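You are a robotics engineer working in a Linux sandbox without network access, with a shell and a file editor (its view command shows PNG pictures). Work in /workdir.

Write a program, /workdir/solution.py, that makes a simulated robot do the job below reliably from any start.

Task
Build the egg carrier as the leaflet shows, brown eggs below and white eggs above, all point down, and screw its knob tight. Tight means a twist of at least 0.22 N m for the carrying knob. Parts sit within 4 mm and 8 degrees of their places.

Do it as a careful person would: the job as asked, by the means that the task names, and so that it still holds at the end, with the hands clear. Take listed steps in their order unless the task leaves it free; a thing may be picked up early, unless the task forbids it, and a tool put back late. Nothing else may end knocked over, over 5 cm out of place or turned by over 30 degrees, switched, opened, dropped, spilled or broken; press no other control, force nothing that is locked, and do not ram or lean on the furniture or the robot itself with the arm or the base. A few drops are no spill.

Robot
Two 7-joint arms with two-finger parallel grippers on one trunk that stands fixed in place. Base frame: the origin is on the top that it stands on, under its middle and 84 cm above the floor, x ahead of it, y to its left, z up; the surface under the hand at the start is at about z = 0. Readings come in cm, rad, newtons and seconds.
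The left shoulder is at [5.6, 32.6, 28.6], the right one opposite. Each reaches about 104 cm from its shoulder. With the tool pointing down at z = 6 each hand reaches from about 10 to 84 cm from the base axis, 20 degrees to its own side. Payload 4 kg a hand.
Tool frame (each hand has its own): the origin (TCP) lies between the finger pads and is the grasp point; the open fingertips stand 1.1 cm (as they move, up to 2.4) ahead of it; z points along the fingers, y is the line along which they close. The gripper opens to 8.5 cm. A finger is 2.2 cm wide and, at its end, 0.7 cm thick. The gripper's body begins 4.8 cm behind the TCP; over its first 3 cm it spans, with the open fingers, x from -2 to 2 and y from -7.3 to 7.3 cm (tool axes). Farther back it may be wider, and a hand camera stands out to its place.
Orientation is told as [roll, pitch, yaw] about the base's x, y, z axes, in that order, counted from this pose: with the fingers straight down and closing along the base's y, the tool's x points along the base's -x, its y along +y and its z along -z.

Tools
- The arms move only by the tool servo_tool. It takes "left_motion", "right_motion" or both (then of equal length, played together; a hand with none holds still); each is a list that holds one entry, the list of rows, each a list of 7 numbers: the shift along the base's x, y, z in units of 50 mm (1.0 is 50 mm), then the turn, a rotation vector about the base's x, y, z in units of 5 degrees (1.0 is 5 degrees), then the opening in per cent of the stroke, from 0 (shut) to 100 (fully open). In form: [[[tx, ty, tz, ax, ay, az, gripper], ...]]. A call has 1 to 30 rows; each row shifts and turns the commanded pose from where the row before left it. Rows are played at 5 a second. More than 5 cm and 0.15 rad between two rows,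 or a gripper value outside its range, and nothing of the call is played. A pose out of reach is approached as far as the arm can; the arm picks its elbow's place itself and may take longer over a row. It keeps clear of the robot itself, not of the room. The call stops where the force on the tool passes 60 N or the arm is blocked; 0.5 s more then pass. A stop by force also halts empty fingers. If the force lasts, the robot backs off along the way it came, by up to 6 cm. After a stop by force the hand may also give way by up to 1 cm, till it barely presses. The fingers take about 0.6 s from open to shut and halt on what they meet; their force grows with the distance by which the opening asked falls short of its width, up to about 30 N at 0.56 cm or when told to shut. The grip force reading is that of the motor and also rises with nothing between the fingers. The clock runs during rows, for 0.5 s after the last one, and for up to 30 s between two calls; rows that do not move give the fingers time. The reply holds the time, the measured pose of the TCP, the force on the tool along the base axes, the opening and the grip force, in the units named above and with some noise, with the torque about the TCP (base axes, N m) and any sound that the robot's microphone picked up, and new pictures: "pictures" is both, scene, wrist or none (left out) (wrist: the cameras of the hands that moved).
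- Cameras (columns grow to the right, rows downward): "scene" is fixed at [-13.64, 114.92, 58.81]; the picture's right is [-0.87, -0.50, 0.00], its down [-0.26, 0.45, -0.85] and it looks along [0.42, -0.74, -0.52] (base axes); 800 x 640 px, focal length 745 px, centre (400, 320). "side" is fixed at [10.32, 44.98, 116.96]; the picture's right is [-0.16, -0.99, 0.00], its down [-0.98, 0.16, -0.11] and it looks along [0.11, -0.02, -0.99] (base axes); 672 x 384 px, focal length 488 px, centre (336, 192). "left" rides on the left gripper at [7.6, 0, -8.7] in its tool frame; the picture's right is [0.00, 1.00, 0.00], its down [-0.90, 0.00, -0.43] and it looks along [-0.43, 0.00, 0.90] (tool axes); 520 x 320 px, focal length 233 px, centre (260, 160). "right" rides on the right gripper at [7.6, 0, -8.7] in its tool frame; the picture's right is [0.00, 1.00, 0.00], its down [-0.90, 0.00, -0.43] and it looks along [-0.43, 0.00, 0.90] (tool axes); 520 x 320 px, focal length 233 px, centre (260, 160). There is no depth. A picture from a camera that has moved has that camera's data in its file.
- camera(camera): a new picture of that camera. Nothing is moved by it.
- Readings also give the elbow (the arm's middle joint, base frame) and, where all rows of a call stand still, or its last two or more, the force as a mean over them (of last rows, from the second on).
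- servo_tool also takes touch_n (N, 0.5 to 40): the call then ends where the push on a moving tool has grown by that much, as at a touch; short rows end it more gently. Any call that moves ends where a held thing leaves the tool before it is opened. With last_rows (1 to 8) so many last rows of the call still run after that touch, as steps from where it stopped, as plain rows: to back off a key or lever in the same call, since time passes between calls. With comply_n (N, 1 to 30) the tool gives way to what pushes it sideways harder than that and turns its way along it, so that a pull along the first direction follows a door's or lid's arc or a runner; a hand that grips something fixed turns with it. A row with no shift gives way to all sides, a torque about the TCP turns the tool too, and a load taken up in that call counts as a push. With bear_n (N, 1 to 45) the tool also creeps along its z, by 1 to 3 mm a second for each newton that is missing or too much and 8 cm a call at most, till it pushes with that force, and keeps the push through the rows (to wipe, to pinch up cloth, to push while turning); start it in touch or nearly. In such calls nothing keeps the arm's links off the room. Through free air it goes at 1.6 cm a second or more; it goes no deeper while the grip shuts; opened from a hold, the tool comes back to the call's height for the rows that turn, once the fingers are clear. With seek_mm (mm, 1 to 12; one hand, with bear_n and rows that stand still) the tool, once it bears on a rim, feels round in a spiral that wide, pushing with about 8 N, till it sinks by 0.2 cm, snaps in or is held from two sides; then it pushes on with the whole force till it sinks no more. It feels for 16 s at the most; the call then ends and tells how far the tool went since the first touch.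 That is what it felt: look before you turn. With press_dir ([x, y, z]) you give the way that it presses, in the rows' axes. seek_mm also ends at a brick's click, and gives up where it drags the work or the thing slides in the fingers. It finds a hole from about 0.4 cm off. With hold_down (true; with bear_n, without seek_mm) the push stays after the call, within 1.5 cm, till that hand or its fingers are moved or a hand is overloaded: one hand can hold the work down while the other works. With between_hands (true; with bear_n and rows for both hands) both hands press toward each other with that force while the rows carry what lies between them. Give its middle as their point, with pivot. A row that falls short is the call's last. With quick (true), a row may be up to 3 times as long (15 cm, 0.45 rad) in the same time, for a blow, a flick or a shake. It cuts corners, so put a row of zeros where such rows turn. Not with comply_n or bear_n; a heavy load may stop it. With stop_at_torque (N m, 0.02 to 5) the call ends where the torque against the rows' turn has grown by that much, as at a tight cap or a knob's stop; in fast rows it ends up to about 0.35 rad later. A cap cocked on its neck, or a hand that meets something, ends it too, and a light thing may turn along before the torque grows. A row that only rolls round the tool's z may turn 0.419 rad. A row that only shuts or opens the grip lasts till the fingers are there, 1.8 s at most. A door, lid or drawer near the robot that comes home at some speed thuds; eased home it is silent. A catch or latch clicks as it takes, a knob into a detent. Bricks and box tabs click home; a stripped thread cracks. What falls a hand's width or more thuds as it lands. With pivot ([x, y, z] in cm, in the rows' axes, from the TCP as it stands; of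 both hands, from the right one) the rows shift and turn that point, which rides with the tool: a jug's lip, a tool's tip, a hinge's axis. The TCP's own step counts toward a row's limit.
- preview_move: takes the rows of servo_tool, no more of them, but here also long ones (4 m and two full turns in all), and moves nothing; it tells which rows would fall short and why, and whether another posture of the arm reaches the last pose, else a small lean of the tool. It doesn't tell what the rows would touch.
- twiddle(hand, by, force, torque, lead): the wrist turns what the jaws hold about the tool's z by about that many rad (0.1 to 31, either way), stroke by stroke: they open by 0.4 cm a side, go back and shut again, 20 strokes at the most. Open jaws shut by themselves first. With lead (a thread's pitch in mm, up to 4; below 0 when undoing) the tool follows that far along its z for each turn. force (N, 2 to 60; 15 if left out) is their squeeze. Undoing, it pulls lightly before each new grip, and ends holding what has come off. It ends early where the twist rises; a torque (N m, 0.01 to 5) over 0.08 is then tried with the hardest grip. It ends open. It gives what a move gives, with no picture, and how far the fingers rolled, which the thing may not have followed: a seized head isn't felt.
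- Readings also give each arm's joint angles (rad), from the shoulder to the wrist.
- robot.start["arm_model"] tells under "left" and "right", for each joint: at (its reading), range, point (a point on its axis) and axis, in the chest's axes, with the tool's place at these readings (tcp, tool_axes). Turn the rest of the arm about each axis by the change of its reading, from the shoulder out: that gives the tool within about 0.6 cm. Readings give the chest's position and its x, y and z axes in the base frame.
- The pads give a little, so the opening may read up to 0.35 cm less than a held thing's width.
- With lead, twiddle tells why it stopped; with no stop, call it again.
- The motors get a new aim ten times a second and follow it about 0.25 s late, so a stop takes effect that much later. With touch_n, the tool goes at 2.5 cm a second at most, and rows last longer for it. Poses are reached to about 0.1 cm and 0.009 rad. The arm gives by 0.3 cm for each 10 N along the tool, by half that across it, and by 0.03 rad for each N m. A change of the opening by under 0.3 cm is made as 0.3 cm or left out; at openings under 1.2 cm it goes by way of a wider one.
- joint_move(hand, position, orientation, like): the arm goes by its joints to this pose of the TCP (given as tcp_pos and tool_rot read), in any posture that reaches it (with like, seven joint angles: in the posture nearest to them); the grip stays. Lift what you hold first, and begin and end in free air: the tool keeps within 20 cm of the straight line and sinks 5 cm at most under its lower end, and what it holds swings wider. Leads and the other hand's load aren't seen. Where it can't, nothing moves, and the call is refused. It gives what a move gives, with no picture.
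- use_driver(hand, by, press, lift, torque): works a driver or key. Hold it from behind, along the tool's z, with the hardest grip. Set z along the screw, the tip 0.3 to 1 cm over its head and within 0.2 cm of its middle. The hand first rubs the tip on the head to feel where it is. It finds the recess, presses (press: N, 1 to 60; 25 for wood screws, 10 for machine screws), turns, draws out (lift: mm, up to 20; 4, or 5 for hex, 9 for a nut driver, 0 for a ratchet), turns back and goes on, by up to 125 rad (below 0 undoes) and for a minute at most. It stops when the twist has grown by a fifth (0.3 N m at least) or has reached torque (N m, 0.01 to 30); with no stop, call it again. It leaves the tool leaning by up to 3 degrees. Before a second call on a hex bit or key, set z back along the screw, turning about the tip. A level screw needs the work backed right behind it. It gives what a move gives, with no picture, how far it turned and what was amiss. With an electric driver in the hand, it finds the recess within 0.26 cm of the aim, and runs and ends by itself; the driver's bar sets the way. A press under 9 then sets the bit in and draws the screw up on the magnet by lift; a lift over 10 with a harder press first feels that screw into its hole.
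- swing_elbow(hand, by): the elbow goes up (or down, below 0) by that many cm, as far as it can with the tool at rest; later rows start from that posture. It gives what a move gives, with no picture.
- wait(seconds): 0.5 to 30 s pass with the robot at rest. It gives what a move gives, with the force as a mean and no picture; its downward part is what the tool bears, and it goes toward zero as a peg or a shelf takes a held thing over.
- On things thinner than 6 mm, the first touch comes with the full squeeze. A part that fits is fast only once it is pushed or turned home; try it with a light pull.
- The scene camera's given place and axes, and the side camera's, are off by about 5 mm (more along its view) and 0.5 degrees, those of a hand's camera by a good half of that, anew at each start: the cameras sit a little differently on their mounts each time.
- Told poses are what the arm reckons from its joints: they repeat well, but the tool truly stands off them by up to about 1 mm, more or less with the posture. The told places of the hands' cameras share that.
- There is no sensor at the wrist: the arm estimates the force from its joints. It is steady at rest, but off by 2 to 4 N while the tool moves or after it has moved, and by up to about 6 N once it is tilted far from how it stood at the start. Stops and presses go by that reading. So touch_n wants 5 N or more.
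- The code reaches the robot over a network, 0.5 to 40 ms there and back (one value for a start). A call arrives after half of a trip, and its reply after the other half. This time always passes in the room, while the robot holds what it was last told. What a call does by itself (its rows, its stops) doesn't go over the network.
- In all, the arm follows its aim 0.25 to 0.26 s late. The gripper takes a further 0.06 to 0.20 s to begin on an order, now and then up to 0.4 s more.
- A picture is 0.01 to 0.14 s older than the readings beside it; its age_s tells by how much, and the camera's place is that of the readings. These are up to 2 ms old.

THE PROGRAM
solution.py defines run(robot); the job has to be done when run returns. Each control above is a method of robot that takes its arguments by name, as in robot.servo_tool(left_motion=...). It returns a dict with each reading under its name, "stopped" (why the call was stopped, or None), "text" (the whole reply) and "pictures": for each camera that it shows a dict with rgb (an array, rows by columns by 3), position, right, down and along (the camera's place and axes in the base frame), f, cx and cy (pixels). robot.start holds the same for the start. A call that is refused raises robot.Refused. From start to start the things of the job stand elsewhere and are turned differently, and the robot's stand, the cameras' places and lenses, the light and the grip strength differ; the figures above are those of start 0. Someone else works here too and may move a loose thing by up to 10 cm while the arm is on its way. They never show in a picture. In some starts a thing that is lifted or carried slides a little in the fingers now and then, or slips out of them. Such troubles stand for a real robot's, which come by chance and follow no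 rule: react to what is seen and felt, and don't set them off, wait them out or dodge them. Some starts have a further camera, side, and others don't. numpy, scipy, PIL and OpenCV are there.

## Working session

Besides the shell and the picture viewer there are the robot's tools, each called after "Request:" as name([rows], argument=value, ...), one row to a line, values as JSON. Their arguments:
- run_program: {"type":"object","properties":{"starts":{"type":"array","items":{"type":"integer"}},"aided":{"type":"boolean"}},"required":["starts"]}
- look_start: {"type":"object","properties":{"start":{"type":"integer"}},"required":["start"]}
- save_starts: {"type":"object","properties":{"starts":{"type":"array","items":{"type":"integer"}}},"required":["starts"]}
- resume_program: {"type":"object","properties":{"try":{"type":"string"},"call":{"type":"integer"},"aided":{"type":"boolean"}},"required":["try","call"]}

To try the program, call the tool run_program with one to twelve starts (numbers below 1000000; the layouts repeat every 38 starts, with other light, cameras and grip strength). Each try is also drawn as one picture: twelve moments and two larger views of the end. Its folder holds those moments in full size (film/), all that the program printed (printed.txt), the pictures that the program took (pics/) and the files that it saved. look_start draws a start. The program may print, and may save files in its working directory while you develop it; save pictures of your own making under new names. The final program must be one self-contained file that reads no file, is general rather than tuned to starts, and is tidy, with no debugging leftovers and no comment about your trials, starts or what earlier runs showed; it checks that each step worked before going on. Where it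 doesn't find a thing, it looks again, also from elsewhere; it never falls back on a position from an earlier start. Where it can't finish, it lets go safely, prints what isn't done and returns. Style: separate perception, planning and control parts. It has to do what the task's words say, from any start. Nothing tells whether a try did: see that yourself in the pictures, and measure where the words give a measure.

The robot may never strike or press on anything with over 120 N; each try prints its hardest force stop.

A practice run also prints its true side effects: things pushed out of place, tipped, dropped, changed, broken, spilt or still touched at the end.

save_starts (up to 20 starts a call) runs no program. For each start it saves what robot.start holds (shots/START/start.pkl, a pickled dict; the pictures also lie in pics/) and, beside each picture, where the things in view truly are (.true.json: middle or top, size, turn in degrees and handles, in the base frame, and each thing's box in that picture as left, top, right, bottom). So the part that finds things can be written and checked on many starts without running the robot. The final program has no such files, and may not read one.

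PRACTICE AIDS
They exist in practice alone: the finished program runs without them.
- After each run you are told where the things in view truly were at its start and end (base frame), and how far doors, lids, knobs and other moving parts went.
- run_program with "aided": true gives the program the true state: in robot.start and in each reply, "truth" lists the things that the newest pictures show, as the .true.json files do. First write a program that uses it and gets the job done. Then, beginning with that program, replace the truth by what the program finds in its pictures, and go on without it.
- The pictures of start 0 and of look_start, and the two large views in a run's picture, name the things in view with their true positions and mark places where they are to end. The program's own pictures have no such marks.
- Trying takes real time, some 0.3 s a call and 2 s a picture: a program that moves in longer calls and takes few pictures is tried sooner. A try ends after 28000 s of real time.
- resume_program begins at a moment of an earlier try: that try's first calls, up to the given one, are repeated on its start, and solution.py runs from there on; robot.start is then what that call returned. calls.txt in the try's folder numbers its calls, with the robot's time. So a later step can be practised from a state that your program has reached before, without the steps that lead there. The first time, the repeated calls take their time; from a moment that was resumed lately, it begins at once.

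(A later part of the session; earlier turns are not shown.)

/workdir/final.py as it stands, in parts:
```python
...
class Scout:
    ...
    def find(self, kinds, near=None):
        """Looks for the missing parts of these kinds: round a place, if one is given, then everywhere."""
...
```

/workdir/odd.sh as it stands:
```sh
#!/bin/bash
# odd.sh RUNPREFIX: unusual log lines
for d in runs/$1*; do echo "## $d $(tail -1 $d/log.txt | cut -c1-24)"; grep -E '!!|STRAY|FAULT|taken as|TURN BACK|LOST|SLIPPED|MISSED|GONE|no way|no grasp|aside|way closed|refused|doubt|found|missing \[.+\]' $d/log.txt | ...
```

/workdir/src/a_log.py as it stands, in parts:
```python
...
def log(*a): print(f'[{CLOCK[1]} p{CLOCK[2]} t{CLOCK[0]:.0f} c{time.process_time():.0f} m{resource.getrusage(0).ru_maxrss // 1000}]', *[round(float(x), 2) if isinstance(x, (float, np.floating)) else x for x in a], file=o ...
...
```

Request:
run_program(starts=[366,367,368,369,370,371,372,373,374,375,376,377])

```text
start 366: the program ran to its end; ended at 1288 s after 736 calls; force stops 0; side effects: carrier egg14 broken; picture: runs/031_start366/film.png
truly, at the start (base frame, cm): short spacer middle [38.3, 34.3, 2.4], turned 163.0 degrees; egg plate middle [38.5, 16.5, 2.5], turned -90.0 degrees; brown egg middle [24.0, 76.8, 4.6], turned -90.0 degrees; brown egg middle [24.0, 70.8, 4.6], turned -90.0 degrees; brown egg middle [24.0, 64.8, 4.6], turned -90.0 degrees; brown egg middle [30.0, 76.8, 4.6], turned -90.0 degrees; brown egg middle [30.0, 70.8, 4.6], turned -90.0 degrees; brown egg middle [30.0, 64.8, 4.6], turned -90.0 degrees; long spacer middle [45.5, 39.7, 3.5], turned 111.0 degrees; egg plate middle [18.8, 10.5, 2.5], turned 17.0 degrees; white egg middle [36.0, 76.8,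 4.6], turned -90.0 degrees; white egg middle [36.0, 70.8, 4.6], turned -90.0 degrees; white egg middle [31.8, 37.2, 4.2], turned -161.0 degrees; white egg middle [42.0, 76.8, 4.6], turned -90.0 degrees; white egg middle [42.0, 70.8, 4.6], turned -90.0 degrees; white egg middle [42.0, 64.8, 4.6], turned -90.0 degrees
truly, at the end (base frame, cm): short spacer middle [27.0, 51.4, 3.6], turned -127.0 degrees; egg plate middle [27.0, 51.5, 5.7], turned -31.0 degrees; brown egg middle [22.5, 54.2, 6.1], turned 14.0 degrees; brown egg middle [27.1, 56.8, 6.1], turned -85.0 degrees; brown egg middle [22.4, 48.9, 6.0], turned -137.0 degrees; brown egg middle [31.6, 48.8, 6.0], turned 27.0 degrees; brown egg middle [26.9, 46.2, 6.0], turned 102.0 degrees; brown egg middle [31.6, 54.1, 6.1], turned -130.0 degrees; long spacer middle [26.9, 51.5, 8.9], turned 71.0 degrees; egg plate middle [27.0, 51.5, 12.1], turned -150.0 degrees; white egg middle [27.0, 46.2, 12.4], turned 57.0 degrees; white egg middle [27.0, 56.8, 12.4], turned -110.0 degrees; white egg middle [22.4, 48.9, 12.4], turned 40.0 degrees; white egg middle [22.4, 54.2, 12.4], turned 147.0 degrees; white egg middle [2046.6, 906.7, -6082.4], turned -128.0 degrees; white egg middle [31.6, 54.1, 12.5], turned -170.0 degrees
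A plate has left the fingers.
At 894 s, heard: crash.
A white egg has left the fingers.
Traceback (most recent call last):
  File "solution.py", line 2591, in run
    job.build()
    ~~~~~~~~~^^
  File "solution.py", line 2437, in build
    self.fill_plate(kind)
    ~~~~~~~~~~~~~~~^^^^^^
  File "solution.py", line 2468, in fill_plate
    self.place(goal)
    ~~~~~~~~~~^^^^^^
  File "solution.py", line 2513, in place
    if self._move_toward(goal) and self._confirm(goal):
       ~~~~~~~~~~~~~~~~~^^^^^^
  File "solution.py", line 2536, in _move_toward
    raise Stuck(f"a {goal.kind} wasn't found")
<run_path>.Stuck: a white egg wasn't found
Not finished: a white egg wasn't found.  Still to be put in: white egg, long spacer, lid, knob.

start 367: the program ran to its end; ended at 1272 s after 737 calls; force stops 0; side effects: carrier egg14 broken; picture: runs/031_start367/film.png
truly, at the start (base frame, cm): short spacer middle [38.4, 35.8, 2.4], turned -17.0 degrees; egg plate middle [38.5, 16.5, 2.5], turned -90.0 degrees; brown egg middle [24.0, 76.8, 4.6], turned -90.0 degrees; brown egg middle [24.0, 70.8, 4.6], turned -90.0 degrees; brown egg middle [24.0, 64.8, 4.6], turned -90.0 degrees; brown egg middle [30.0, 76.8, 4.6], turned -90.0 degrees; brown egg middle [30.0, 70.8, 4.6], turned -90.0 degrees; brown egg middle [21.5, 31.3, 4.2], turned 7.0 degrees; long spacer middle [15.8, 41.6, 1.0], turned 90.0 degrees; egg plate middle [20.7, -5.6, 2.5], turned 133.0 degrees; white egg middle [36.0, 76.8, 4.6], turned -90.0 degrees; white egg middle [36.0, 70.8, 4.6], turned -90.0 degrees; white egg middle [36.0, 64.8, 4.6], turned -90.0 degrees; white egg middle [42.0, 76.8, 4.6], turned -90.0 degrees; white egg middle [42.0, 70.8, 4.6], turned -90.0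 degrees; white egg middle [42.0, 64.8, 4.6], turned -90.0 degrees
truly, at the end (base frame, cm): short spacer middle [27.0, 51.4, 3.6], turned -143.0 degrees; egg plate middle [27.0, 51.4, 5.7], turned 149.0 degrees; brown egg middle [22.5, 54.1, 6.0], turned 26.0 degrees; brown egg middle [27.1, 56.7, 6.0], turned -85.0 degrees; brown egg middle [31.6, 54.1, 6.0], turned 131.0 degrees; brown egg middle [31.6, 48.8, 6.1], turned 4.0 degrees; brown egg middle [27.0, 46.1, 6.0], turned 101.0 degrees; brown egg middle [22.4, 48.8, 6.0], turned 85.0 degrees; long spacer middle [32.1, 2.9, 3.5], turned -120.0 degrees; egg plate middle [27.0, 51.5, 12.1], turned -148.0 degrees; white egg middle [27.2, 46.2, 12.5], turned 61.0 degrees; white egg middle [26.8, 56.8, 12.4], turned -108.0 degrees; white egg middle [22.5, 48.7, 12.4], turned 176.0 degrees; white egg middle [22.3, 54.0, 12.4], turned 151.0 degrees; white egg middle [2042.8, 904.4, -6085.7], turned 51.0 degrees; white egg middle [31.5, 54.3, 12.5], turned 157.0 degrees
At 835 s, heard: crash.
A white egg has left the fingers.
Traceback (most recent call last):
  File "solution.py", line 2591, in run
    job.build()
    ~~~~~~~~~^^
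  File "solution.py", line 2437, in build
    self.fill_plate(kind)
    ~~~~~~~~~~~~~~~^^^^^^
  File "solution.py", line 2468, in fill_plate
    self.place(goal)
    ~~~~~~~~~~^^^^^^
  File "solution.py", line 2513, in place
    if self._move_toward(goal) and self._confirm(goal):
       ~~~~~~~~~~~~~~~~~^^^^^^
  File "solution.py", line 2536, in _move_toward
    raise Stuck(f"a {goal.kind} wasn't found")
<run_path>.Stuck: a white egg wasn't found
Not finished: a white egg wasn't found.  Still to be put in: white egg, long spacer, lid, knob.

start 368: the program ran to its end; ended at 1181 s after 580 calls; force stops 0; side effects: none; picture: runs/031_start368/film.png
truly, at the start (base frame, cm): short spacer middle [40.1, 44.2, 2.4], turned -15.0 degrees; egg plate middle [38.5, 26.5, 2.5], turned -90.0 degrees; brown egg middle [24.0, 86.8, 4.6], turned -90.0 degrees; brown egg middle [24.0, 80.8, 4.6], turned -90.0 degrees; brown egg middle [24.0, 74.8, 4.6], turned -90.0 degrees; brown egg middle [30.0, 86.8, 4.6], turned -90.0 degrees; brown egg middle [26.2, 49.4, 4.2], turned 29.0 degrees; brown egg middle [30.0, 74.8, 4.6], turned -90.0 degrees; long spacer middle [31.0, 40.9, 3.5], turned -110.0 degrees; egg plate middle [17.7, 11.9, 2.5], turned -178.0 degrees; white egg middle [36.0, 86.8, 4.6], turned -90.0 degrees; white egg middle [36.0, 80.8, 4.6], turned -90.0 degrees; white egg middle [35.9, 49.5, 4.2], turned 159.0 degrees; white egg middle [42.0, 86.8, 4.6], turned -90.0 degrees; white egg middle [42.0, 80.8, 4.6], turned -90.0 degrees; white egg middle [42.0, 74.8, 4.6], turned -90.0 degrees
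truly, at the end (base frame, cm): short spacer middle [27.0, 61.5, 3.6], turned -147.0 degrees; egg plate middle [27.1, 61.5, 5.7], turned -31.0 degrees; brown egg middle [22.4, 58.9, 6.1], turned 74.0 degrees; brown egg middle [31.6, 58.7, 6.0], turned -133.0 degrees; brown egg middle [22.5, 64.2, 6.0], turned 159.0 degrees; brown egg middle [31.7, 64.0, 6.0], turned 155.0 degrees; brown egg middle [27.2, 66.8, 6.1], turned 24.0 degrees; brown egg middle [26.9, 56.2, 6.0], turned 100.0 degrees; long spacer middle [27.0, 61.5, 8.9], turned -93.0 degrees; egg plate middle [27.0, 61.5, 12.1], turned -31.0 degrees; white egg middle [22.4, 58.9, 12.4], turned -140.0 degrees; white egg middle [22.5, 64.2, 12.5], turned -50.0 degrees; white egg middle [27.1, 66.7, 12.4], turned 123.0 degrees; white egg middle [31.7, 64.0, 12.4], turned 176.0 degrees; white egg middle [31.6, 58.7, 12.4], turned -20.0 degrees; white egg middle [27.0, 56.2, 12.5], turned 25.0 degrees

start 369: the program ran to its end; ended at 1427 s after 719 calls; force stops 0; side effects: none; picture: runs/031_start369/film.png
truly, at the start (base frame, cm): short spacer middle [45.8, 43.6, 2.4], turned -7.0 degrees; egg plate middle [22.8, 32.1, 2.5], turned 38.0 degrees; brown egg middle [24.0, 76.8, 4.6], turned -90.0 degrees; brown egg middle [24.0, 70.8, 4.6], turned -90.0 degrees; brown egg middle [12.6, 69.8, 2.2], turned 94.0 degrees; brown egg middle [30.0, 76.8, 4.6], turned -90.0 degrees; brown egg middle [7.2, 80.6, 2.3], turned -140.0 degrees; brown egg middle [11.7, 57.5, 2.1], turned 44.0 degrees; long spacer middle [39.6, 11.3, 3.5], turned 2.0 degrees; egg plate middle [22.0, 0.1, 2.5], turned -19.0 degrees; white egg middle [36.0, 76.8, 4.6], turned -90.0 degrees; white egg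 middle [36.0, 70.8, 4.6], turned -90.0 degrees; white egg middle [36.0, 64.8, 4.6], turned -90.0 degrees; white egg middle [42.0, 76.8, 4.6], turned -90.0 degrees; white egg middle [42.0, 70.8, 4.6], turned -90.0 degrees; white egg middle [42.0, 64.8, 4.6], turned -90.0 degrees
truly, at the end (base frame, cm): short spacer middle [27.0, 51.5, 3.6], turned 8.0 degrees; egg plate middle [27.0, 51.5, 5.7], turned 89.0 degrees; brown egg middle [27.1, 56.8, 6.0], turned -79.0 degrees; brown egg middle [22.4, 48.9, 6.0], turned -72.0 degrees; brown egg middle [22.5, 54.2, 6.0], turned -132.0 degrees; brown egg middle [31.7, 54.1, 6.1], turned -171.0 degrees; brown egg middle [31.6, 48.8, 6.0], turned -132.0 degrees; brown egg middle [26.9, 46.1, 6.0], turned 56.0 degrees; long spacer middle [27.1, 51.5, 15.3], turned 137.0 degrees; egg plate middle [27.1, 51.5, 12.1], turned 29.0 degrees; white egg middle [22.5, 54.2, 12.4], turned 115.0 degrees; white egg middle [27.2, 56.8, 12.5], turned -110.0 degrees; white egg middle [22.4, 48.9, 12.4], turned 173.0 degrees; white egg middle [31.6, 48.7, 12.5], turned -48.0 degrees; white egg middle [26.9, 46.2, 12.5], turned 25.0 degrees; white egg middle [31.7, 54.0, 12.5], turned -170.0 degrees

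start 370: the program ran to its end; ended at 1148 s after 587 calls; force stops 0; side effects: none; picture: runs/031_start370/film.png
truly, at the start (base frame, cm): short spacer middle [19.1, 27.9, 2.4], turned 175.0 degrees; egg plate middle [37.7, 22.4, 2.5], turned 172.0 degrees; brown egg middle [24.0, 76.8, 4.6], turned -90.0 degrees; brown egg middle [24.0, 70.8, 4.6], turned -90.0 degrees; brown egg middle [25.4, 38.9, 4.2], turned 129.0 degrees; brown egg middle [30.0, 76.8, 4.6], turned -90.0 degrees; brown egg middle [30.0, 70.8, 4.6], turned -90.0 degrees; brown egg middle [30.0, 64.8, 4.6], turned -90.0 degrees; long spacer middle [45.1, 38.2, 3.5], turned -19.0 degrees; egg plate middle [21.2, -6.2, 2.5], turned -111.0 degrees; white egg middle [36.0, 76.8, 4.6], turned -90.0 degrees; white egg middle [36.0, 70.8, 4.6], turned -90.0 degrees; white egg middle [36.0, 64.8, 4.6], turned -90.0 degrees; white egg middle [42.0, 76.8, 4.6], turned -90.0 degrees; white egg middle [42.0, 70.8, 4.6], turned -90.0 degrees; white egg middle [42.0, 64.8, 4.6], turned -90.0 degrees
truly, at the end (base frame, cm): short spacer middle [27.0, 51.6, 3.6], turned -12.0 degrees; egg plate middle [27.0, 51.5, 5.7], turned -151.0 degrees; brown egg middle [22.5, 54.2, 6.0], turned 26.0 degrees; brown egg middle [27.1, 56.8, 6.1], turned -84.0 degrees; brown egg middle [22.4, 48.9, 6.0], turned -139.0 degrees; brown egg middle [31.6, 48.8, 6.0], turned 26.0 degrees; brown egg middle [27.0, 46.2, 6.0], turned 101.0 degrees; brown egg middle [31.7, 54.1, 6.0], turned -139.0 degrees; long spacer middle [27.0, 51.6, 15.3], turned -109.0 degrees; egg plate middle [27.0, 51.6, 12.1], turned 30.0 degrees; white egg middle [22.5, 54.2, 12.4], turned 116.0 degrees; white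 egg middle [27.0, 56.9, 12.5], turned -114.0 degrees; white egg middle [22.5, 48.9, 12.5], turned 167.0 degrees; white egg middle [31.7, 48.9, 12.4], turned -41.0 degrees; white egg middle [27.0, 46.2, 12.4], turned 13.0 degrees; white egg middle [31.7, 54.2, 12.4], turned 178.0 degrees

start 371: the program ran to its end; ended at 1559 s after 811 calls; force stops 0; side effects: none; picture: runs/031_start371/film.png
truly, at the start (base frame, cm): short spacer middle [46.5, 16.0, 2.4], turned -120.0 degrees; egg plate middle [20.7, 2.3, 2.5], turned 109.0 degrees; brown egg middle [12.6, 28.8, 2.1], turned 76.0 degrees; brown egg middle [24.0, 50.8, 4.6], turned -90.0 degrees; brown egg middle [24.0, 44.8, 4.6], turned -90.0 degrees; brown egg middle [30.0, 56.8, 4.6], turned -90.0 degrees; brown egg middle [30.0, 50.8, 4.6], turned -90.0 degrees; brown egg middle [29.3, 17.8, 4.2], turned 79.0 degrees; long spacer middle [38.4, -2.2, 3.5], turned 52.0 degrees; egg plate middle [24.9, -22.3, 2.5], turned -27.0 degrees; white egg middle [36.0, 56.8, 4.6], turned -90.0 degrees; white egg middle [57.1, 54.3, 2.3], turned 170.0 degrees; white egg middle [36.0, 44.8, 4.6], turned -90.0 degrees; white egg middle [42.0, 56.8, 4.6], turned -90.0 degrees; white egg middle [42.0, 50.8, 4.6], turned -90.0 degrees; white egg middle [42.0, 44.8, 4.6], turned -90.0 degrees
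truly, at the end (base frame, cm): short spacer middle [27.0, 31.6, 3.6], turned 122.0 degrees; egg plate middle [27.0, 31.6, 5.7], turned 148.0 degrees; brown egg middle [31.7, 34.1, 6.0], turned -142.0 degrees; brown egg middle [26.8, 26.3, 6.0], turned 31.0 degrees; brown egg middle [31.5, 28.7, 6.0], turned 114.0 degrees; brown egg middle [22.3, 29.1, 6.1], turned 75.0 degrees; brown egg middle [27.2, 36.9, 6.0], turned -104.0 degrees; brown egg middle [22.5, 34.4, 6.0], turned -134.0 degrees; long spacer middle [27.0, 31.6, 15.3], turned -175.0 degrees; egg plate middle [27.0, 31.6, 12.1], turned -30.0 degrees; white egg middle [31.6, 34.2, 12.4], turned 178.0 degrees; white egg middle [27.0, 26.3, 12.4], turned 56.0 degrees; white egg middle [22.4, 34.2, 12.4], turned -130.0 degrees; white egg middle [27.0, 36.9, 12.5], turned 179.0 degrees; white egg middle [22.4, 28.9, 12.4], turned 85.0 degrees; white egg middle [31.6, 28.9, 12.5], turned 40.0 degrees

start 372: the program ran to its end; ended at 1393 s after 712 calls; force stops 0; side effects: none; picture: runs/031_start372/film.png
truly, at the start (base frame, cm): short spacer middle [38.0, 15.8, 2.4], turned 140.0 degrees; egg plate middle [23.5, 1.5, 2.5], turned 61.0 degrees; brown egg middle [24.0, 56.8, 4.6], turned -90.0 degrees; brown egg middle [24.0, 50.8, 4.6], turned -90.0 degrees; brown egg middle [24.0, 44.8, 4.6], turned -90.0 degrees; brown egg middle [30.0, 56.8, 4.6], turned -90.0 degrees; brown egg middle [30.0, 50.8, 4.6], turned -90.0 degrees; brown egg middle [30.0, 44.8, 4.6], turned -90.0 degrees; long spacer middle [25.5, 17.5, 3.5], turned 89.0 degrees; egg plate middle [23.4, -26.7, 2.5], turned 127.0 degrees; white egg middle [36.0, 56.8, 4.6], turned -90.0 degrees; white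 egg middle [36.0, 50.8, 4.6], turned -90.0 degrees; white egg middle [36.0, 44.8, 4.6], turned -90.0 degrees; white egg middle [42.0, 56.8, 4.6], turned -90.0 degrees; white egg middle [42.0, 50.8, 4.6], turned -90.0 degrees; white egg middle [42.0, 44.8, 4.6], turned -90.0 degrees
truly, at the end (base frame, cm): short spacer middle [27.1, 31.5, 3.6], turned -27.0 degrees; egg plate middle [27.0, 31.5, 5.7], turned 89.0 degrees; brown egg middle [27.1, 36.8, 6.1], turned -65.0 degrees; brown egg middle [22.5, 34.3, 6.0], turned -132.0 degrees; brown egg middle [22.4, 29.0, 6.0], turned 107.0 degrees; brown egg middle [26.9, 26.2, 6.0], turned 100.0 degrees; brown egg middle [31.6, 28.8, 6.0], turned 93.0 degrees; brown egg middle [31.7, 34.1, 6.1], turned -103.0 degrees; long spacer middle [27.0, 31.5, 8.9], turned 113.0 degrees; egg plate middle [27.0, 31.5, 12.1], turned -91.0 degrees; white egg middle [27.2, 36.8, 12.4], turned 122.0 degrees; white egg middle [22.4, 29.0, 12.5], turned 95.0 degrees; white egg middle [22.5, 34.3, 12.4], turned -133.0 degrees; white egg middle [26.9, 26.2, 12.4], turned 10.0 degrees; white egg middle [31.7, 34.0, 12.5], turned -177.0 degrees; white egg middle [31.6, 28.7, 12.4], turned 47.0 degrees
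A plate has left the fingers.
At 926 s, heard: thud.
A long spacer has left the fingers.
A lid has left the fingers.

start 373: the program ran to its end; ended at 1122 s after 558 calls; force stops 0; side effects: none; picture: runs/031_start373/film.png
truly, at the start (base frame, cm): short spacer middle [33.0, 52.4, 2.4], turned 174.0 degrees; egg plate middle [38.5, 36.5, 2.5], turned -90.0 degrees; brown egg middle [24.0, 96.8, 4.6], turned -90.0 degrees; brown egg middle [24.0, 90.8, 4.6], turned -90.0 degrees; brown egg middle [24.0, 84.8, 4.6], turned -90.0 degrees; brown egg middle [30.0, 96.8, 4.6], turned -90.0 degrees; brown egg middle [30.0, 90.8, 4.6], turned -90.0 degrees; brown egg middle [30.0, 84.8, 4.6], turned -90.0 degrees; long spacer middle [37.4, 24.0, 3.5], turned -29.0 degrees; egg plate middle [25.1, 15.6, 2.5], turned -170.0 degrees; white egg middle [36.0, 96.8, 4.6], turned -90.0 degrees; white egg middle [36.0, 90.8, 4.6], turned -90.0 degrees; white egg middle [36.0, 84.8, 4.6], turned -90.0 degrees; white egg middle [42.0, 96.8, 4.6], turned -90.0 degrees; white egg middle [42.0, 90.8, 4.6], turned -90.0 degrees; white egg middle [36.3, 57.4, 4.2], turned 167.0 degrees
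truly, at the end (base frame, cm): short spacer middle [27.0, 71.5, 3.6], turned -166.0 degrees; egg plate middle [27.1, 71.5, 5.7], turned -30.0 degrees; brown egg middle [22.5, 68.9, 6.0], turned 178.0 degrees; brown egg middle [27.1, 76.8, 6.0], turned -12.0 degrees; brown egg middle [22.5, 74.2, 6.0], turned -132.0 degrees; brown egg middle [31.7, 74.1, 6.0], turned 153.0 degrees; brown egg middle [27.0, 66.2, 6.0], turned -12.0 degrees; brown egg middle [31.6, 68.8, 6.1], turned 42.0 degrees; long spacer middle [27.0, 71.4, 15.3], turned 166.0 degrees; egg plate middle [27.0, 71.5, 12.1], turned 30.0 degrees; white egg middle [22.4, 68.9, 12.4], turned -163.0 degrees; white egg middle [22.4, 74.2, 12.5], turned -136.0 degrees; white egg middle [27.0, 66.2, 12.5], turned -18.0 degrees; white egg middle [31.6, 74.1, 12.4], turned 179.0 degrees; white egg middle [31.6, 68.8, 12.4], turned -17.0 degrees; white egg middle [27.0, 76.8, 12.4], turned 123.0 degrees

start 374: the program ran to its end; ended at 1241 s after 621 calls; force stops 0; side effects: none; picture: runs/031_start374/film.png
truly, at the start (base frame, cm): short spacer middle [45.3, 19.2, 2.4], turned 88.0 degrees; egg plate middle [26.3, 12.7, 2.5], turned 5.0 degrees; brown egg middle [24.0, 66.8, 4.6], turned -90.0 degrees; brown egg middle [25.4, 29.1, 4.2], turned -43.0 degrees; brown egg middle [24.0, 54.8, 4.6], turned -90.0 degrees; brown egg middle [30.0, 66.8, 4.6], turned -90.0 degrees; brown egg middle [30.0, 60.8, 4.6], turned -90.0 degrees; brown egg middle [30.0, 54.8, 4.6], turned -90.0 degrees; long spacer middle [14.7, 26.1, 1.0], turned -80.0 degrees; egg plate middle [25.6, -17.7, 2.4], turned 10.0 degrees; white egg middle [36.0, 66.8, 4.6], turned -90.0 degrees; white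 egg middle [36.0, 60.8, 4.6], turned -90.0 degrees; white egg middle [36.0, 54.8, 4.6], turned -90.0 degrees; white egg middle [42.0, 66.8, 4.6], turned -90.0 degrees; white egg middle [40.7, 28.8, 4.2], turned 114.0 degrees; white egg middle [42.0, 54.8, 4.6], turned -90.0 degrees
truly, at the end (base frame, cm): short spacer middle [27.0, 41.4, 3.6], turned -49.0 degrees; egg plate middle [27.0, 41.5, 5.7], turned 150.0 degrees; brown egg middle [22.4, 44.2, 6.1], turned 17.0 degrees; brown egg middle [22.5, 38.9, 6.1], turned -9.0 degrees; brown egg middle [27.0, 46.8, 6.0], turned -101.0 degrees; brown egg middle [31.6, 38.9, 6.0], turned 26.0 degrees; brown egg middle [27.0, 36.2, 6.0], turned 101.0 degrees; brown egg middle [31.6, 44.2, 6.1], turned -132.0 degrees; long spacer middle [27.0, 41.5, 15.3], turned -148.0 degrees; egg plate middle [27.0, 41.6, 12.1], turned 31.0 degrees; white egg middle [22.4, 44.1, 12.4], turned 117.0 degrees; white egg middle [27.0, 46.8, 12.4], turned 169.0 degrees; white egg middle [31.6, 44.3, 12.5], turned -123.0 degrees; white egg middle [31.6, 39.0, 12.5], turned -30.0 degrees; white egg middle [22.5, 38.8, 12.4], turned 177.0 degrees; white egg middle [27.1, 36.2, 12.4], turned 35.0 degrees

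start 375: the program ran to its end; ended at 1345 s after 687 calls; force stops 0; side effects: none; picture: runs/031_start375/film.png
truly, at the start (base frame, cm): short spacer middle [45.9, 39.0, 2.4], turned -178.0 degrees; egg plate middle [38.5, 16.5, 2.5], turned -90.0 degrees; brown egg middle [24.0, 76.8, 4.6], turned -90.0 degrees; brown egg middle [24.0, 70.8, 4.6], turned -90.0 degrees; brown egg middle [24.0, 64.8, 4.6], turned -90.0 degrees; brown egg middle [30.0, 76.8, 4.6], turned -90.0 degrees; brown egg middle [30.0, 70.8, 4.6], turned -90.0 degrees; brown egg middle [30.0, 64.8, 4.6], turned -90.0 degrees; long spacer middle [34.6, 30.7, 3.5], turned 111.0 degrees; egg plate middle [31.2, -6.3, 2.5], turned -138.0 degrees; white egg middle [36.0, 76.8, 4.6], turned -90.0 degrees; white egg middle [38.4, 40.5, 4.2], turned 100.0 degrees; white egg middle [38.6, 55.0, 4.2], turned 71.0 degrees; white egg middle [42.0, 76.8, 4.6], turned -90.0 degrees; white egg middle [42.0, 70.8, 4.6], turned -90.0 degrees; white egg middle [41.9, 48.1, 4.2], turned 158.0 degrees
truly, at the end (base frame, cm): short spacer middle [26.9, 51.5, 3.6], turned -138.0 degrees; egg plate middle [27.0, 51.5, 5.7], turned -30.0 degrees; brown egg middle [31.6, 48.8, 6.1], turned -121.0 degrees; brown egg middle [27.0, 56.8, 6.0], turned -77.0 degrees; brown egg middle [22.4, 54.2, 6.1], turned -74.0 degrees; brown egg middle [27.0, 46.2, 6.1], turned 71.0 degrees; brown egg middle [31.6, 54.1, 6.0], turned -139.0 degrees; brown egg middle [22.4, 48.9, 6.0], turned -139.0 degrees; long spacer middle [27.0, 51.5, 8.9], turned 101.0 degrees; egg plate middle [27.0, 51.5, 12.1], turned 149.0 degrees; white egg middle [31.6, 48.7, 12.4], turned -43.0 degrees; white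 egg middle [27.1, 56.8, 12.5], turned 152.0 degrees; white egg middle [22.4, 48.9, 12.4], turned 109.0 degrees; white egg middle [22.5, 54.2, 12.5], turned -167.0 degrees; white egg middle [26.9, 46.2, 12.5], turned -2.0 degrees; white egg middle [31.7, 54.1, 12.4], turned 175.0 degrees

start 376: the program ran to its end; ended at 1189 s after 597 calls; force stops 0; side effects: none; picture: runs/031_start376/film.png
truly, at the start (base frame, cm): short spacer middle [37.1, -4.7, 2.4], turned -88.0 degrees; egg plate middle [22.9, 12.1, 2.5], turned 59.0 degrees; brown egg middle [24.0, 56.8, 4.6], turned -90.0 degrees; brown egg middle [24.0, 50.8, 4.6], turned -90.0 degrees; brown egg middle [24.0, 44.8, 4.6], turned -90.0 degrees; brown egg middle [30.0, 56.8, 4.6], turned -90.0 degrees; brown egg middle [30.0, 50.8, 4.6], turned -90.0 degrees; brown egg middle [30.0, 44.8, 4.6], turned -90.0 degrees; long spacer middle [47.8, 11.2, 3.5], turned 103.0 degrees; egg plate middle [20.1, -17.5, 2.5], turned 97.0 degrees; white egg middle [36.0, 56.8, 4.6], turned -90.0 degrees; white egg middle [36.0, 50.8, 4.6], turned -90.0 degrees; white egg middle [36.0, 44.8, 4.6], turned -90.0 degrees; white egg middle [42.0, 56.8, 4.6], turned -90.0 degrees; white egg middle [42.0, 50.8, 4.6], turned -90.0 degrees; white egg middle [42.0, 44.8, 4.6], turned -90.0 degrees
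truly, at the end (base frame, cm): egg plate middle [27.0, 31.6, 5.7], turned 30.0 degrees; brown egg middle [27.0, 26.3, 6.0], turned -125.0 degrees; brown egg middle [22.4, 28.9, 6.1], turned 101.0 degrees; brown egg middle [22.5, 34.2, 6.0], turned -132.0 degrees; brown egg middle [27.1, 36.9, 6.0], turned 164.0 degrees; brown egg middle [31.6, 34.2, 6.0], turned -94.0 degrees; brown egg middle [31.6, 28.9, 6.0], turned 71.0 degrees; long spacer middle [27.0, 31.6, 8.9], turned 158.0 degrees; egg plate middle [27.1, 31.6, 12.1], turned -151.0 degrees; white egg middle [27.1, 36.9, 12.4], turned 125.0 degrees; white egg middle [22.4, 29.0, 12.5], turned 91.0 degrees; white egg middle [22.5, 34.2, 12.4], turned -132.0 degrees; white egg middle [27.0, 26.3, 12.5], turned 0.0 degrees; white egg middle [31.7, 34.2, 12.4], turned -96.0 degrees; white egg middle [31.6, 28.9, 12.5], turned 56.0 degrees; long spacer middle [27.0, 31.6, 15.3], turned 3.0 degrees

start 377: the program ran to its end; ended at 1345 s after 691 calls; force stops 0; side effects: none; picture: runs/031_start377/film.png
truly, at the start (base frame, cm): short spacer middle [30.7, 18.1, 2.4], turned 41.0 degrees; egg plate middle [38.5, -3.5, 2.5], turned -90.0 degrees; brown egg middle [24.0, 56.8, 4.6], turned -90.0 degrees; brown egg middle [24.0, 50.8, 4.6], turned -90.0 degrees; brown egg middle [24.0, 44.8, 4.6], turned -90.0 degrees; brown egg middle [30.0, 56.8, 4.6], turned -90.0 degrees; brown egg middle [30.0, 50.8, 4.6], turned -90.0 degrees; brown egg middle [30.0, 44.8, 4.6], turned -90.0 degrees; long spacer middle [46.7, 18.1, 3.5], turned 19.0 degrees; egg plate middle [18.5, 1.9, 2.5], turned 84.0 degrees; white egg middle [36.0, 56.8, 4.6], turned -90.0 degrees; white egg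 middle [36.0, 50.8, 4.6], turned -90.0 degrees; white egg middle [37.4, 14.6, 4.2], turned 141.0 degrees; white egg middle [42.0, 56.8, 4.6], turned -90.0 degrees; white egg middle [42.0, 50.8, 4.6], turned -90.0 degrees; white egg middle [52.6, 51.5, 2.1], turned -69.0 degrees
truly, at the end (base frame, cm): short spacer middle [26.9, 31.5, 3.6], turned -97.0 degrees; egg plate middle [27.1, 31.5, 12.1], turned 29.0 degrees; brown egg middle [22.5, 28.9, 6.1], turned 76.0 degrees; brown egg middle [27.1, 26.2, 6.0], turned 78.0 degrees; brown egg middle [22.5, 34.2, 6.0], turned -131.0 degrees; brown egg middle [31.6, 34.2, 6.1], turned -128.0 degrees; brown egg middle [27.0, 36.8, 6.0], turned -101.0 degrees; brown egg middle [31.6, 28.9, 6.0], turned 94.0 degrees; long spacer middle [27.0, 31.5, 15.3], turned 90.0 degrees; egg plate middle [27.0, 31.5, 5.7], turned 30.0 degrees; white egg middle [31.7, 34.1, 12.4], turned -139.0 degrees; white egg middle [31.6, 28.8, 12.4], turned 45.0 degrees; white egg middle [22.5, 34.1, 12.4], turned -40.0 degrees; white egg middle [27.1, 36.8, 12.4], turned 168.0 degrees; white egg middle [22.4, 28.9, 12.4], turned 84.0 degrees; white egg middle [27.0, 26.2, 12.4], turned 33.0 degrees
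```

```bash
cd /workdir; for s in 366 367; do echo "#### $s"; grep -B9 -A3 "heard: crash" runs/031_start$s/log.txt | cut -c1-220; done; python - <<'EOF'
import json
for s,t in ((366,894),(367,835)):
  for l in open(f'/workdir/runs/031_start{s}/moves.txt'):
    m=json.loads(l)
    if t-16<m['t']<t+1: print(s,m['call'],round(m['t'],1),[round(x,2) for x in m['a']],[round(x,2) for x in m['b']],round(m['dt'],1),m['held'],m['stopped'])
EOF
```

```text
#### 366
[496 p93 t870 c135 m293]   hover tool lean 14.96 q [-1.04  0.24  0.02  1.94 -0.23  1.13 -0.83]
[501 p94 t878 c135 m293]   built white egg [27.03 56.98 12.55] lean 5.1 off [0.05 0.15 0.02] presence 0.9 1
[501 p94 t878 c135 m293] == PLACE white egg [27.   46.23 12.53]
[501 p94 t878 c137 m293]   options [3.77]
[501 p94 t878 c137 m293]   take white egg [42.03 70.89  4.68] lean 0.1 4 to goal
[504 p95 t883 c137 m293]   slid tray [33.05 70.99  2.39] by [0.   0.03 0.  ] presence 0.9
[504 p95 t883 c137 m293]   locate white egg [42.11 70.9   4.6 ] lean 0.0 moved [ 0.08  0.   -0.08] presence 0.89
[507 p96 t888 c137 m293]   locate white egg [42.08 70.89  4.6 ] lean 0.0 moved [ 0.03 -0.   -0.06] presence 0.65
[508 p96 t890 c137 m293]   gripped 4.28 tool lean 22.69 q [-1.06  0.7  -0.06  1.84 -0.68  0.48 -1.54]
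[510 p96 t894 c138 m293]   !!TEXT heard: crash
[510 p96 t894 c138 m293]     arm [39.79 64.57 21.28] [-0.04 -0.02  0.07] F [-0.7, -0.8, -2.1] T [0.31 0.02 0.1 ] w 3.88 | stopped (left hand): the held thing left the tool; the commanded pose is now the measured one 
[510 p96 t894 c138 m293]   loose in hand 3.88 3.88 stopped (left hand): the held thing left the tool; the commanded pose is now the measured one
[511 p96 t895 c138 m293]   SLIPPED [39.79 64.57 21.29] 3.56
#### 367
[472 p83 t810 c113 m254]   hover tool lean 15.14 q [-1.83  0.44 -1.04  1.92  0.14  1.1   1.88]
[477 p84 t818 c113 m254]   built white egg [27.2  56.76 12.45] lean 2.5 off [ 0.05  0.12 -0.1 ] presence 0.88 1
[477 p84 t818 c113 m254] == PLACE white egg [27.03 46.04 12.54]
[477 p84 t818 c114 m254]   options [3.89]
[477 p84 t818 c114 m254]   take white egg [42.21 70.64  4.66] lean 0.1 4 to goal
[481 p85 t825 c114 m254]   slid tray [33.26 70.62  2.38] by [-0.02  0.01  0.  ] presence 0.9
[481 p85 t825 c114 m254]   locate white egg [42.22 70.62  4.61] lean 0.1 moved [ 0.02  0.01 -0.06] presence 0.91
[484 p86 t830 c114 m254]   locate white egg [42.24 70.62  4.61] lean 0.1 moved [ 0.04  0.01 -0.04] presence 0.73
[485 p86 t831 c114 m254]   gripped 4.28 tool lean 22.57 q [-1.4   0.8  -0.61  1.83  0.23  0.4   0.79]
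[487 p86 t835 c115 m254]   !!TEXT heard: crash
[487 p86 t835 c115 m254]     arm [36.74 76.17 22.05] [ 2.06 -1.42 -2.99] F [2.6, 0.2, 1.6] T [-0.02  0.42  0.13] w 3.89 | stopped (left hand): the held thing left the tool; the commanded pose is now the measured one 
[487 p86 t835 c115 m254]   loose in hand 3.89 3.88 stopped (left hand): the held thing left the tool; the commanded pose is now the measured one
[488 p86 t836 c115 m254]   SLIPPED [36.74 76.17 21.93] 3.56
366 503 881.3 [-1.01, 0.4, 0.03, 1.87, -0.41, 0.89, -1.26] [-1.01, 0.56, -0.0, 1.79, -0.56, 0.65, -1.7] 2.0 None None
366 510 891.0 [-1.0, 0.56, 0.02, 1.79, -0.58, 0.66, -1.68] [-1.04, 0.28, -0.15, 1.97, -0.36, 0.59, -1.29] 2.8 white egg stopped (left hand): the held thing left the tool; the commanded pose is now the measured one
367 479 821.2 [-1.68, 0.5, -0.89, 1.86, 0.13, 0.93, 1.54] [-1.58, 0.6, -0.82, 1.82, 0.18, 0.75, 1.14] 1.8 None None
367 480 823.0 [-1.57, 0.59, -0.8, 1.82, 0.16, 0.75, 1.16] [-1.46, 0.68, -0.71, 1.78, 0.21, 0.57, 0.77] 1.8 None None
367 487 832.4 [-1.45, 0.68, -0.69, 1.77, 0.17, 0.57, 0.8] [-1.58, 0.36, -0.68, 1.84, 0.28, 0.52, 0.39] 2.3 white egg stopped (left hand): the held thing left the tool; the commanded pose is now the measured one
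367 489 835.9 [-1.56, 0.45, -0.7, 1.83, 0.28, 0.53, 0.48] [-1.66, 0.41, -0.85, 1.67, 0.26, 0.96, 0.24] 2.2 None None
```

```bash
cd /workdir && for s in 368 369 370 371 372 373 374 375 376 377; do ./odd.sh 031_start$s 170 16 | grep -v "taken as seen"; done; grep -h "SLIPPED" -B1 runs/02[5-9]*/log.txt runs/03*/log.txt | grep -c SLIPPED
```

```text
## runs/031_start368 [579 p109 t1178 c132 m23
## runs/031_start369 [717 p135 t1423 c195 m28
[55 p10 t93 c21 m193] doubt white egg [27.04 -1.59  4.01] lean 136.2 0.4
[70 p13 t130 c22 m204] doubt white egg [47.37 71.33  2.43] lean 125.6 0.33
[103 p18 t215 c73 m287]   MISSED 3.36
[103 p18 t215 c73 m287]   LOST [45.85 43.63  2.39]
[126 p21 t254 c75 m287]   GONE brown egg [23.53 77.25  4.23] lean 75.6 0.18
[126 p21 t254 c76 m287] found 13.0 ['short spacer [44.21 38.31  2.4 ] lean 0.0'] missing ['brown egg']
[142 p24 t284 c80 m287] found 22.0 ['brown egg [24.04 76.78  4.6 ] lean 0.0'] missing []
## runs/031_start370 [584 p112 t1144 c138 m22
[78 p12 t159 c55 m226]     refused [-1.81 -0.33 -1.46  2.17 -0.5   1.48  0.18] [-1.94 -0.02 -1.43  2.2  -0.59  1.42 -0.19]
[295 p55 t513 c93 m226]   !!TEXT the left tool went since the first touch: [-0.05, -0.13, -7.96]
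## runs/031_start371 [810 p144 t1556 c199 m22
[72 p12 t148 c54 m222]   MISSED 0.0
[72 p12 t148 c54 m222]   LOST [46.68 15.82  2.4 ]
[85 p15 t168 c56 m222] found 13.0 ['short spacer [45.58  6.93  2.4 ] lean 0.0'] missing []
[269 p46 t484 c98 m222]   MISSED 5.16
[269 p46 t484 c98 m222]   LOST [23.86 51.14  4.68]
[284 p49 t508 c100 m222] found 13.0 ['brown egg [23.79 50.9   4.71] lean 0.0'] missing []
## runs/031_start372 [709 p128 t1387 c166 m26
[59 p10 t100 c23 m192] doubt brown egg [30.2  51.14  4.67] lean 0.0 0.44
[119 p20 t255 c77 m265]   SLIPPED [23.2   0.54 10.86] 0.0
[119 p20 t255 c77 m265]   LOST [23.2   0.54 10.86]
[134 p23 t276 c80 m265] found 13.0 ['plate [23.69  1.56  2.52] lean 0.2 yaw 2.5'] missing []
[545 p97 t926 c139 m265]   !!TEXT heard: thud
[545 p97 t926 c139 m265]   SLIPPED [34.71 -0.85 15.48] 0.0
[545 p97 t926 c139 m265]   LOST [34.71 -0.85 15.48]
[561 p100 t952 c141 m265] found 13.0 ['long spacer [40.43 -0.72  2.4 ] lean 90.0'] missing []
[606 p110 t1023 c151 m265]   SLIPPED [42.67 37.79 13.84] 0.0
[606 p110 t1023 c151 m265]   LOST [42.67 37.79 13.84]
[628 p113 t1059 c154 m265] found 13.0 ['lid [42.34 35.87  2.53] lean 0.1 yaw 32.9'] missing []
## runs/031_start373 [556 p106 t1118 c130 m22
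## runs/031_start374 [620 p115 t1238 c154 m23
## runs/031_start375 [685 p128 t1341 c147 m23
## runs/031_start376 [595 p106 t1185 c136 m23
## runs/031_start377 [688 p124 t1338 c162 m22
[269 p48 t476 c88 m225] == TURN BACK 2.65
31
```

```bash
cd /workdir && python - <<'EOF'
import glob,re
rows=[]
for f in sorted(glob.glob('runs/0[23]*/log.txt')):
    L=open(f).read().split('\n');kind=None
    for i,l in enumerate(L):
        m=re.search(r'take (\D+) \[',l)
        if m: kind=m[1]
        m=re.search(r'SLIPPED \[(.*?)\]',l)
        if m and kind and 'egg' in kind:
            p=list(map(float,m[1].split()));crash=any('crash' in x for x in L[i-4:i])
            nxt=next((x for x in L[i:i+12] if 'found' in x),'')
            rows.append((p[2],f[5:17],kind,p,crash,nxt[nxt.find('found'):][:75]))
for r in sorted(rows): print(*r[1:])
EOF
```

```text
030_start306 white egg [58.51, 43.4, 8.28] False found 13.0 ['white egg [61.4  43.81  2.16] lean 72.2 (err [-0.1   0.01  0.0
024_start196 white egg [38.45, 40.76, 11.06] False found 13.0 ['white egg [39.95 38.18  3.76] lean 115.2 (err [ 0.05 -0.12  0.
025_start245 brown egg [3.24, 44.21, 11.26] True found 13.0 [] missing ['brown egg']
030_start306 white egg [41.63, 35.29, 11.6] False found 13.0 ['white egg [41.86 34.8   4.64] lean 0.1 (err [-0.04 -0.    0.04
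030_start341 white egg [42.38, 76.59, 11.65] False found 13.0 ['white egg [42.47 76.53  4.58] lean 0.0 (err [ 0.17 -0.07 -0.02
026_start295 white egg [25.21, -14.73, 11.84] True found 13.0 [] missing ['white egg']
026_start295 brown egg [24.54, 44.79, 11.99] False found 13.0 ['brown egg [24.07 44.55  4.75] lean 18.8 (err [ 0.07 -0.05  0.0
030_start314 brown egg [28.2, 17.77, 12.18] False found 13.0 ['brown egg [32.59 16.93  3.68] lean 111.4 (err [ 0.09 -0.07 -0.
030_start317 white egg [24.32, 34.89, 12.53] False found 13.0 ['white egg [19.49 33.16  3.69] lean 112.2 (err [-0.11 -0.14 -0.
026_start266 white egg [46.13, 51.49, 12.76] False found 13.0 ['white egg [49.95 45.66  2.59] lean 108.5 (err [ 0.15  0.06 -0.
026_start291 white egg [35.4, 76.21, 12.77] False found 13.0 ['white egg [35.68 76.44  4.69] lean 0.1 (err [-0.12  0.04  0.09
021_start143 brown egg [28.98, -2.59, 12.99] False found 13.0 [] missing ['brown egg']
021_start143 brown egg [29.34, 17.18, 13.08] True found 13.0 [] missing ['brown egg']
026_start295 brown egg [24.18, 45.02, 13.11] False found 13.0 ['brown egg [24.19 44.57  4.74] lean 22.4 (err [-0.01 -0.13  0.0
030_start333 brown egg [24.79, 50.36, 13.12] False found 13.0 ['brown egg [24.38 51.08  4.62] lean 0.1 (err [0.08 0.18 0.02] t
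021_start123 brown egg [24.23, 76.68, 13.22] False found 13.0 ['brown egg [24.05 76.73  4.66] lean 0.1 (err [ 0.05 -0.07  0.06
026_start291 white egg [35.68, 70.6, 13.24] False found 13.0 ['white egg [35.71 70.53  4.62] lean 13.1 (err [-0.09 -0.07  0.0
021_start124 white egg [35.69, 45.33, 13.32] False found 13.0 ['white egg [35.68 44.58  4.75] lean 24.4 (err [-0.02 -0.02  0.0
026_start295 white egg [35.84, 45.42, 13.33] False found 13.0 ['white egg [35.87 44.7   4.79] lean 24.1 (err [0.07 0.   0.09] 
030_start314 white egg [36.05, 51.27, 13.35] False found 13.0 ['white egg [36.18 50.7   4.71] lean 12.7 (err [ 0.08 -0.    0.0
030_start325 white egg [41.37, 90.75, 13.37] False found 13.0 ['white egg [41.71 91.09  4.62] lean 0.1 (err [-0.09  0.09  0.02
021_start126 brown egg [23.79, 61.1, 13.47] False found 13.0 ['brown egg [23.94 60.8   4.65] lean 0.0 (err [0.04 0.   0.05] t
021_start126 brown egg [29.78, 54.91, 13.55] False found 13.0 ['brown egg [29.99 54.82  4.69] lean 0.1 (err [-0.01  0.02  0.09
026_start292 white egg [40.67, 69.38, 16.21] True found 13.0 [] missing ['white egg']
023_start175 white egg [41.59, 67.47, 17.16] False found 13.0 [] missing ['white egg']
031_start366 white egg [39.79, 64.57, 21.29] True found 13.0 [] missing ['white egg']
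031_start367 white egg [36.74, 76.17, 21.93] True found 13.0 [] missing ['white egg']
030_start333 brown egg [28.65, -3.51, 22.91] True found 13.0 [] missing ['white egg', 'brown egg']
```

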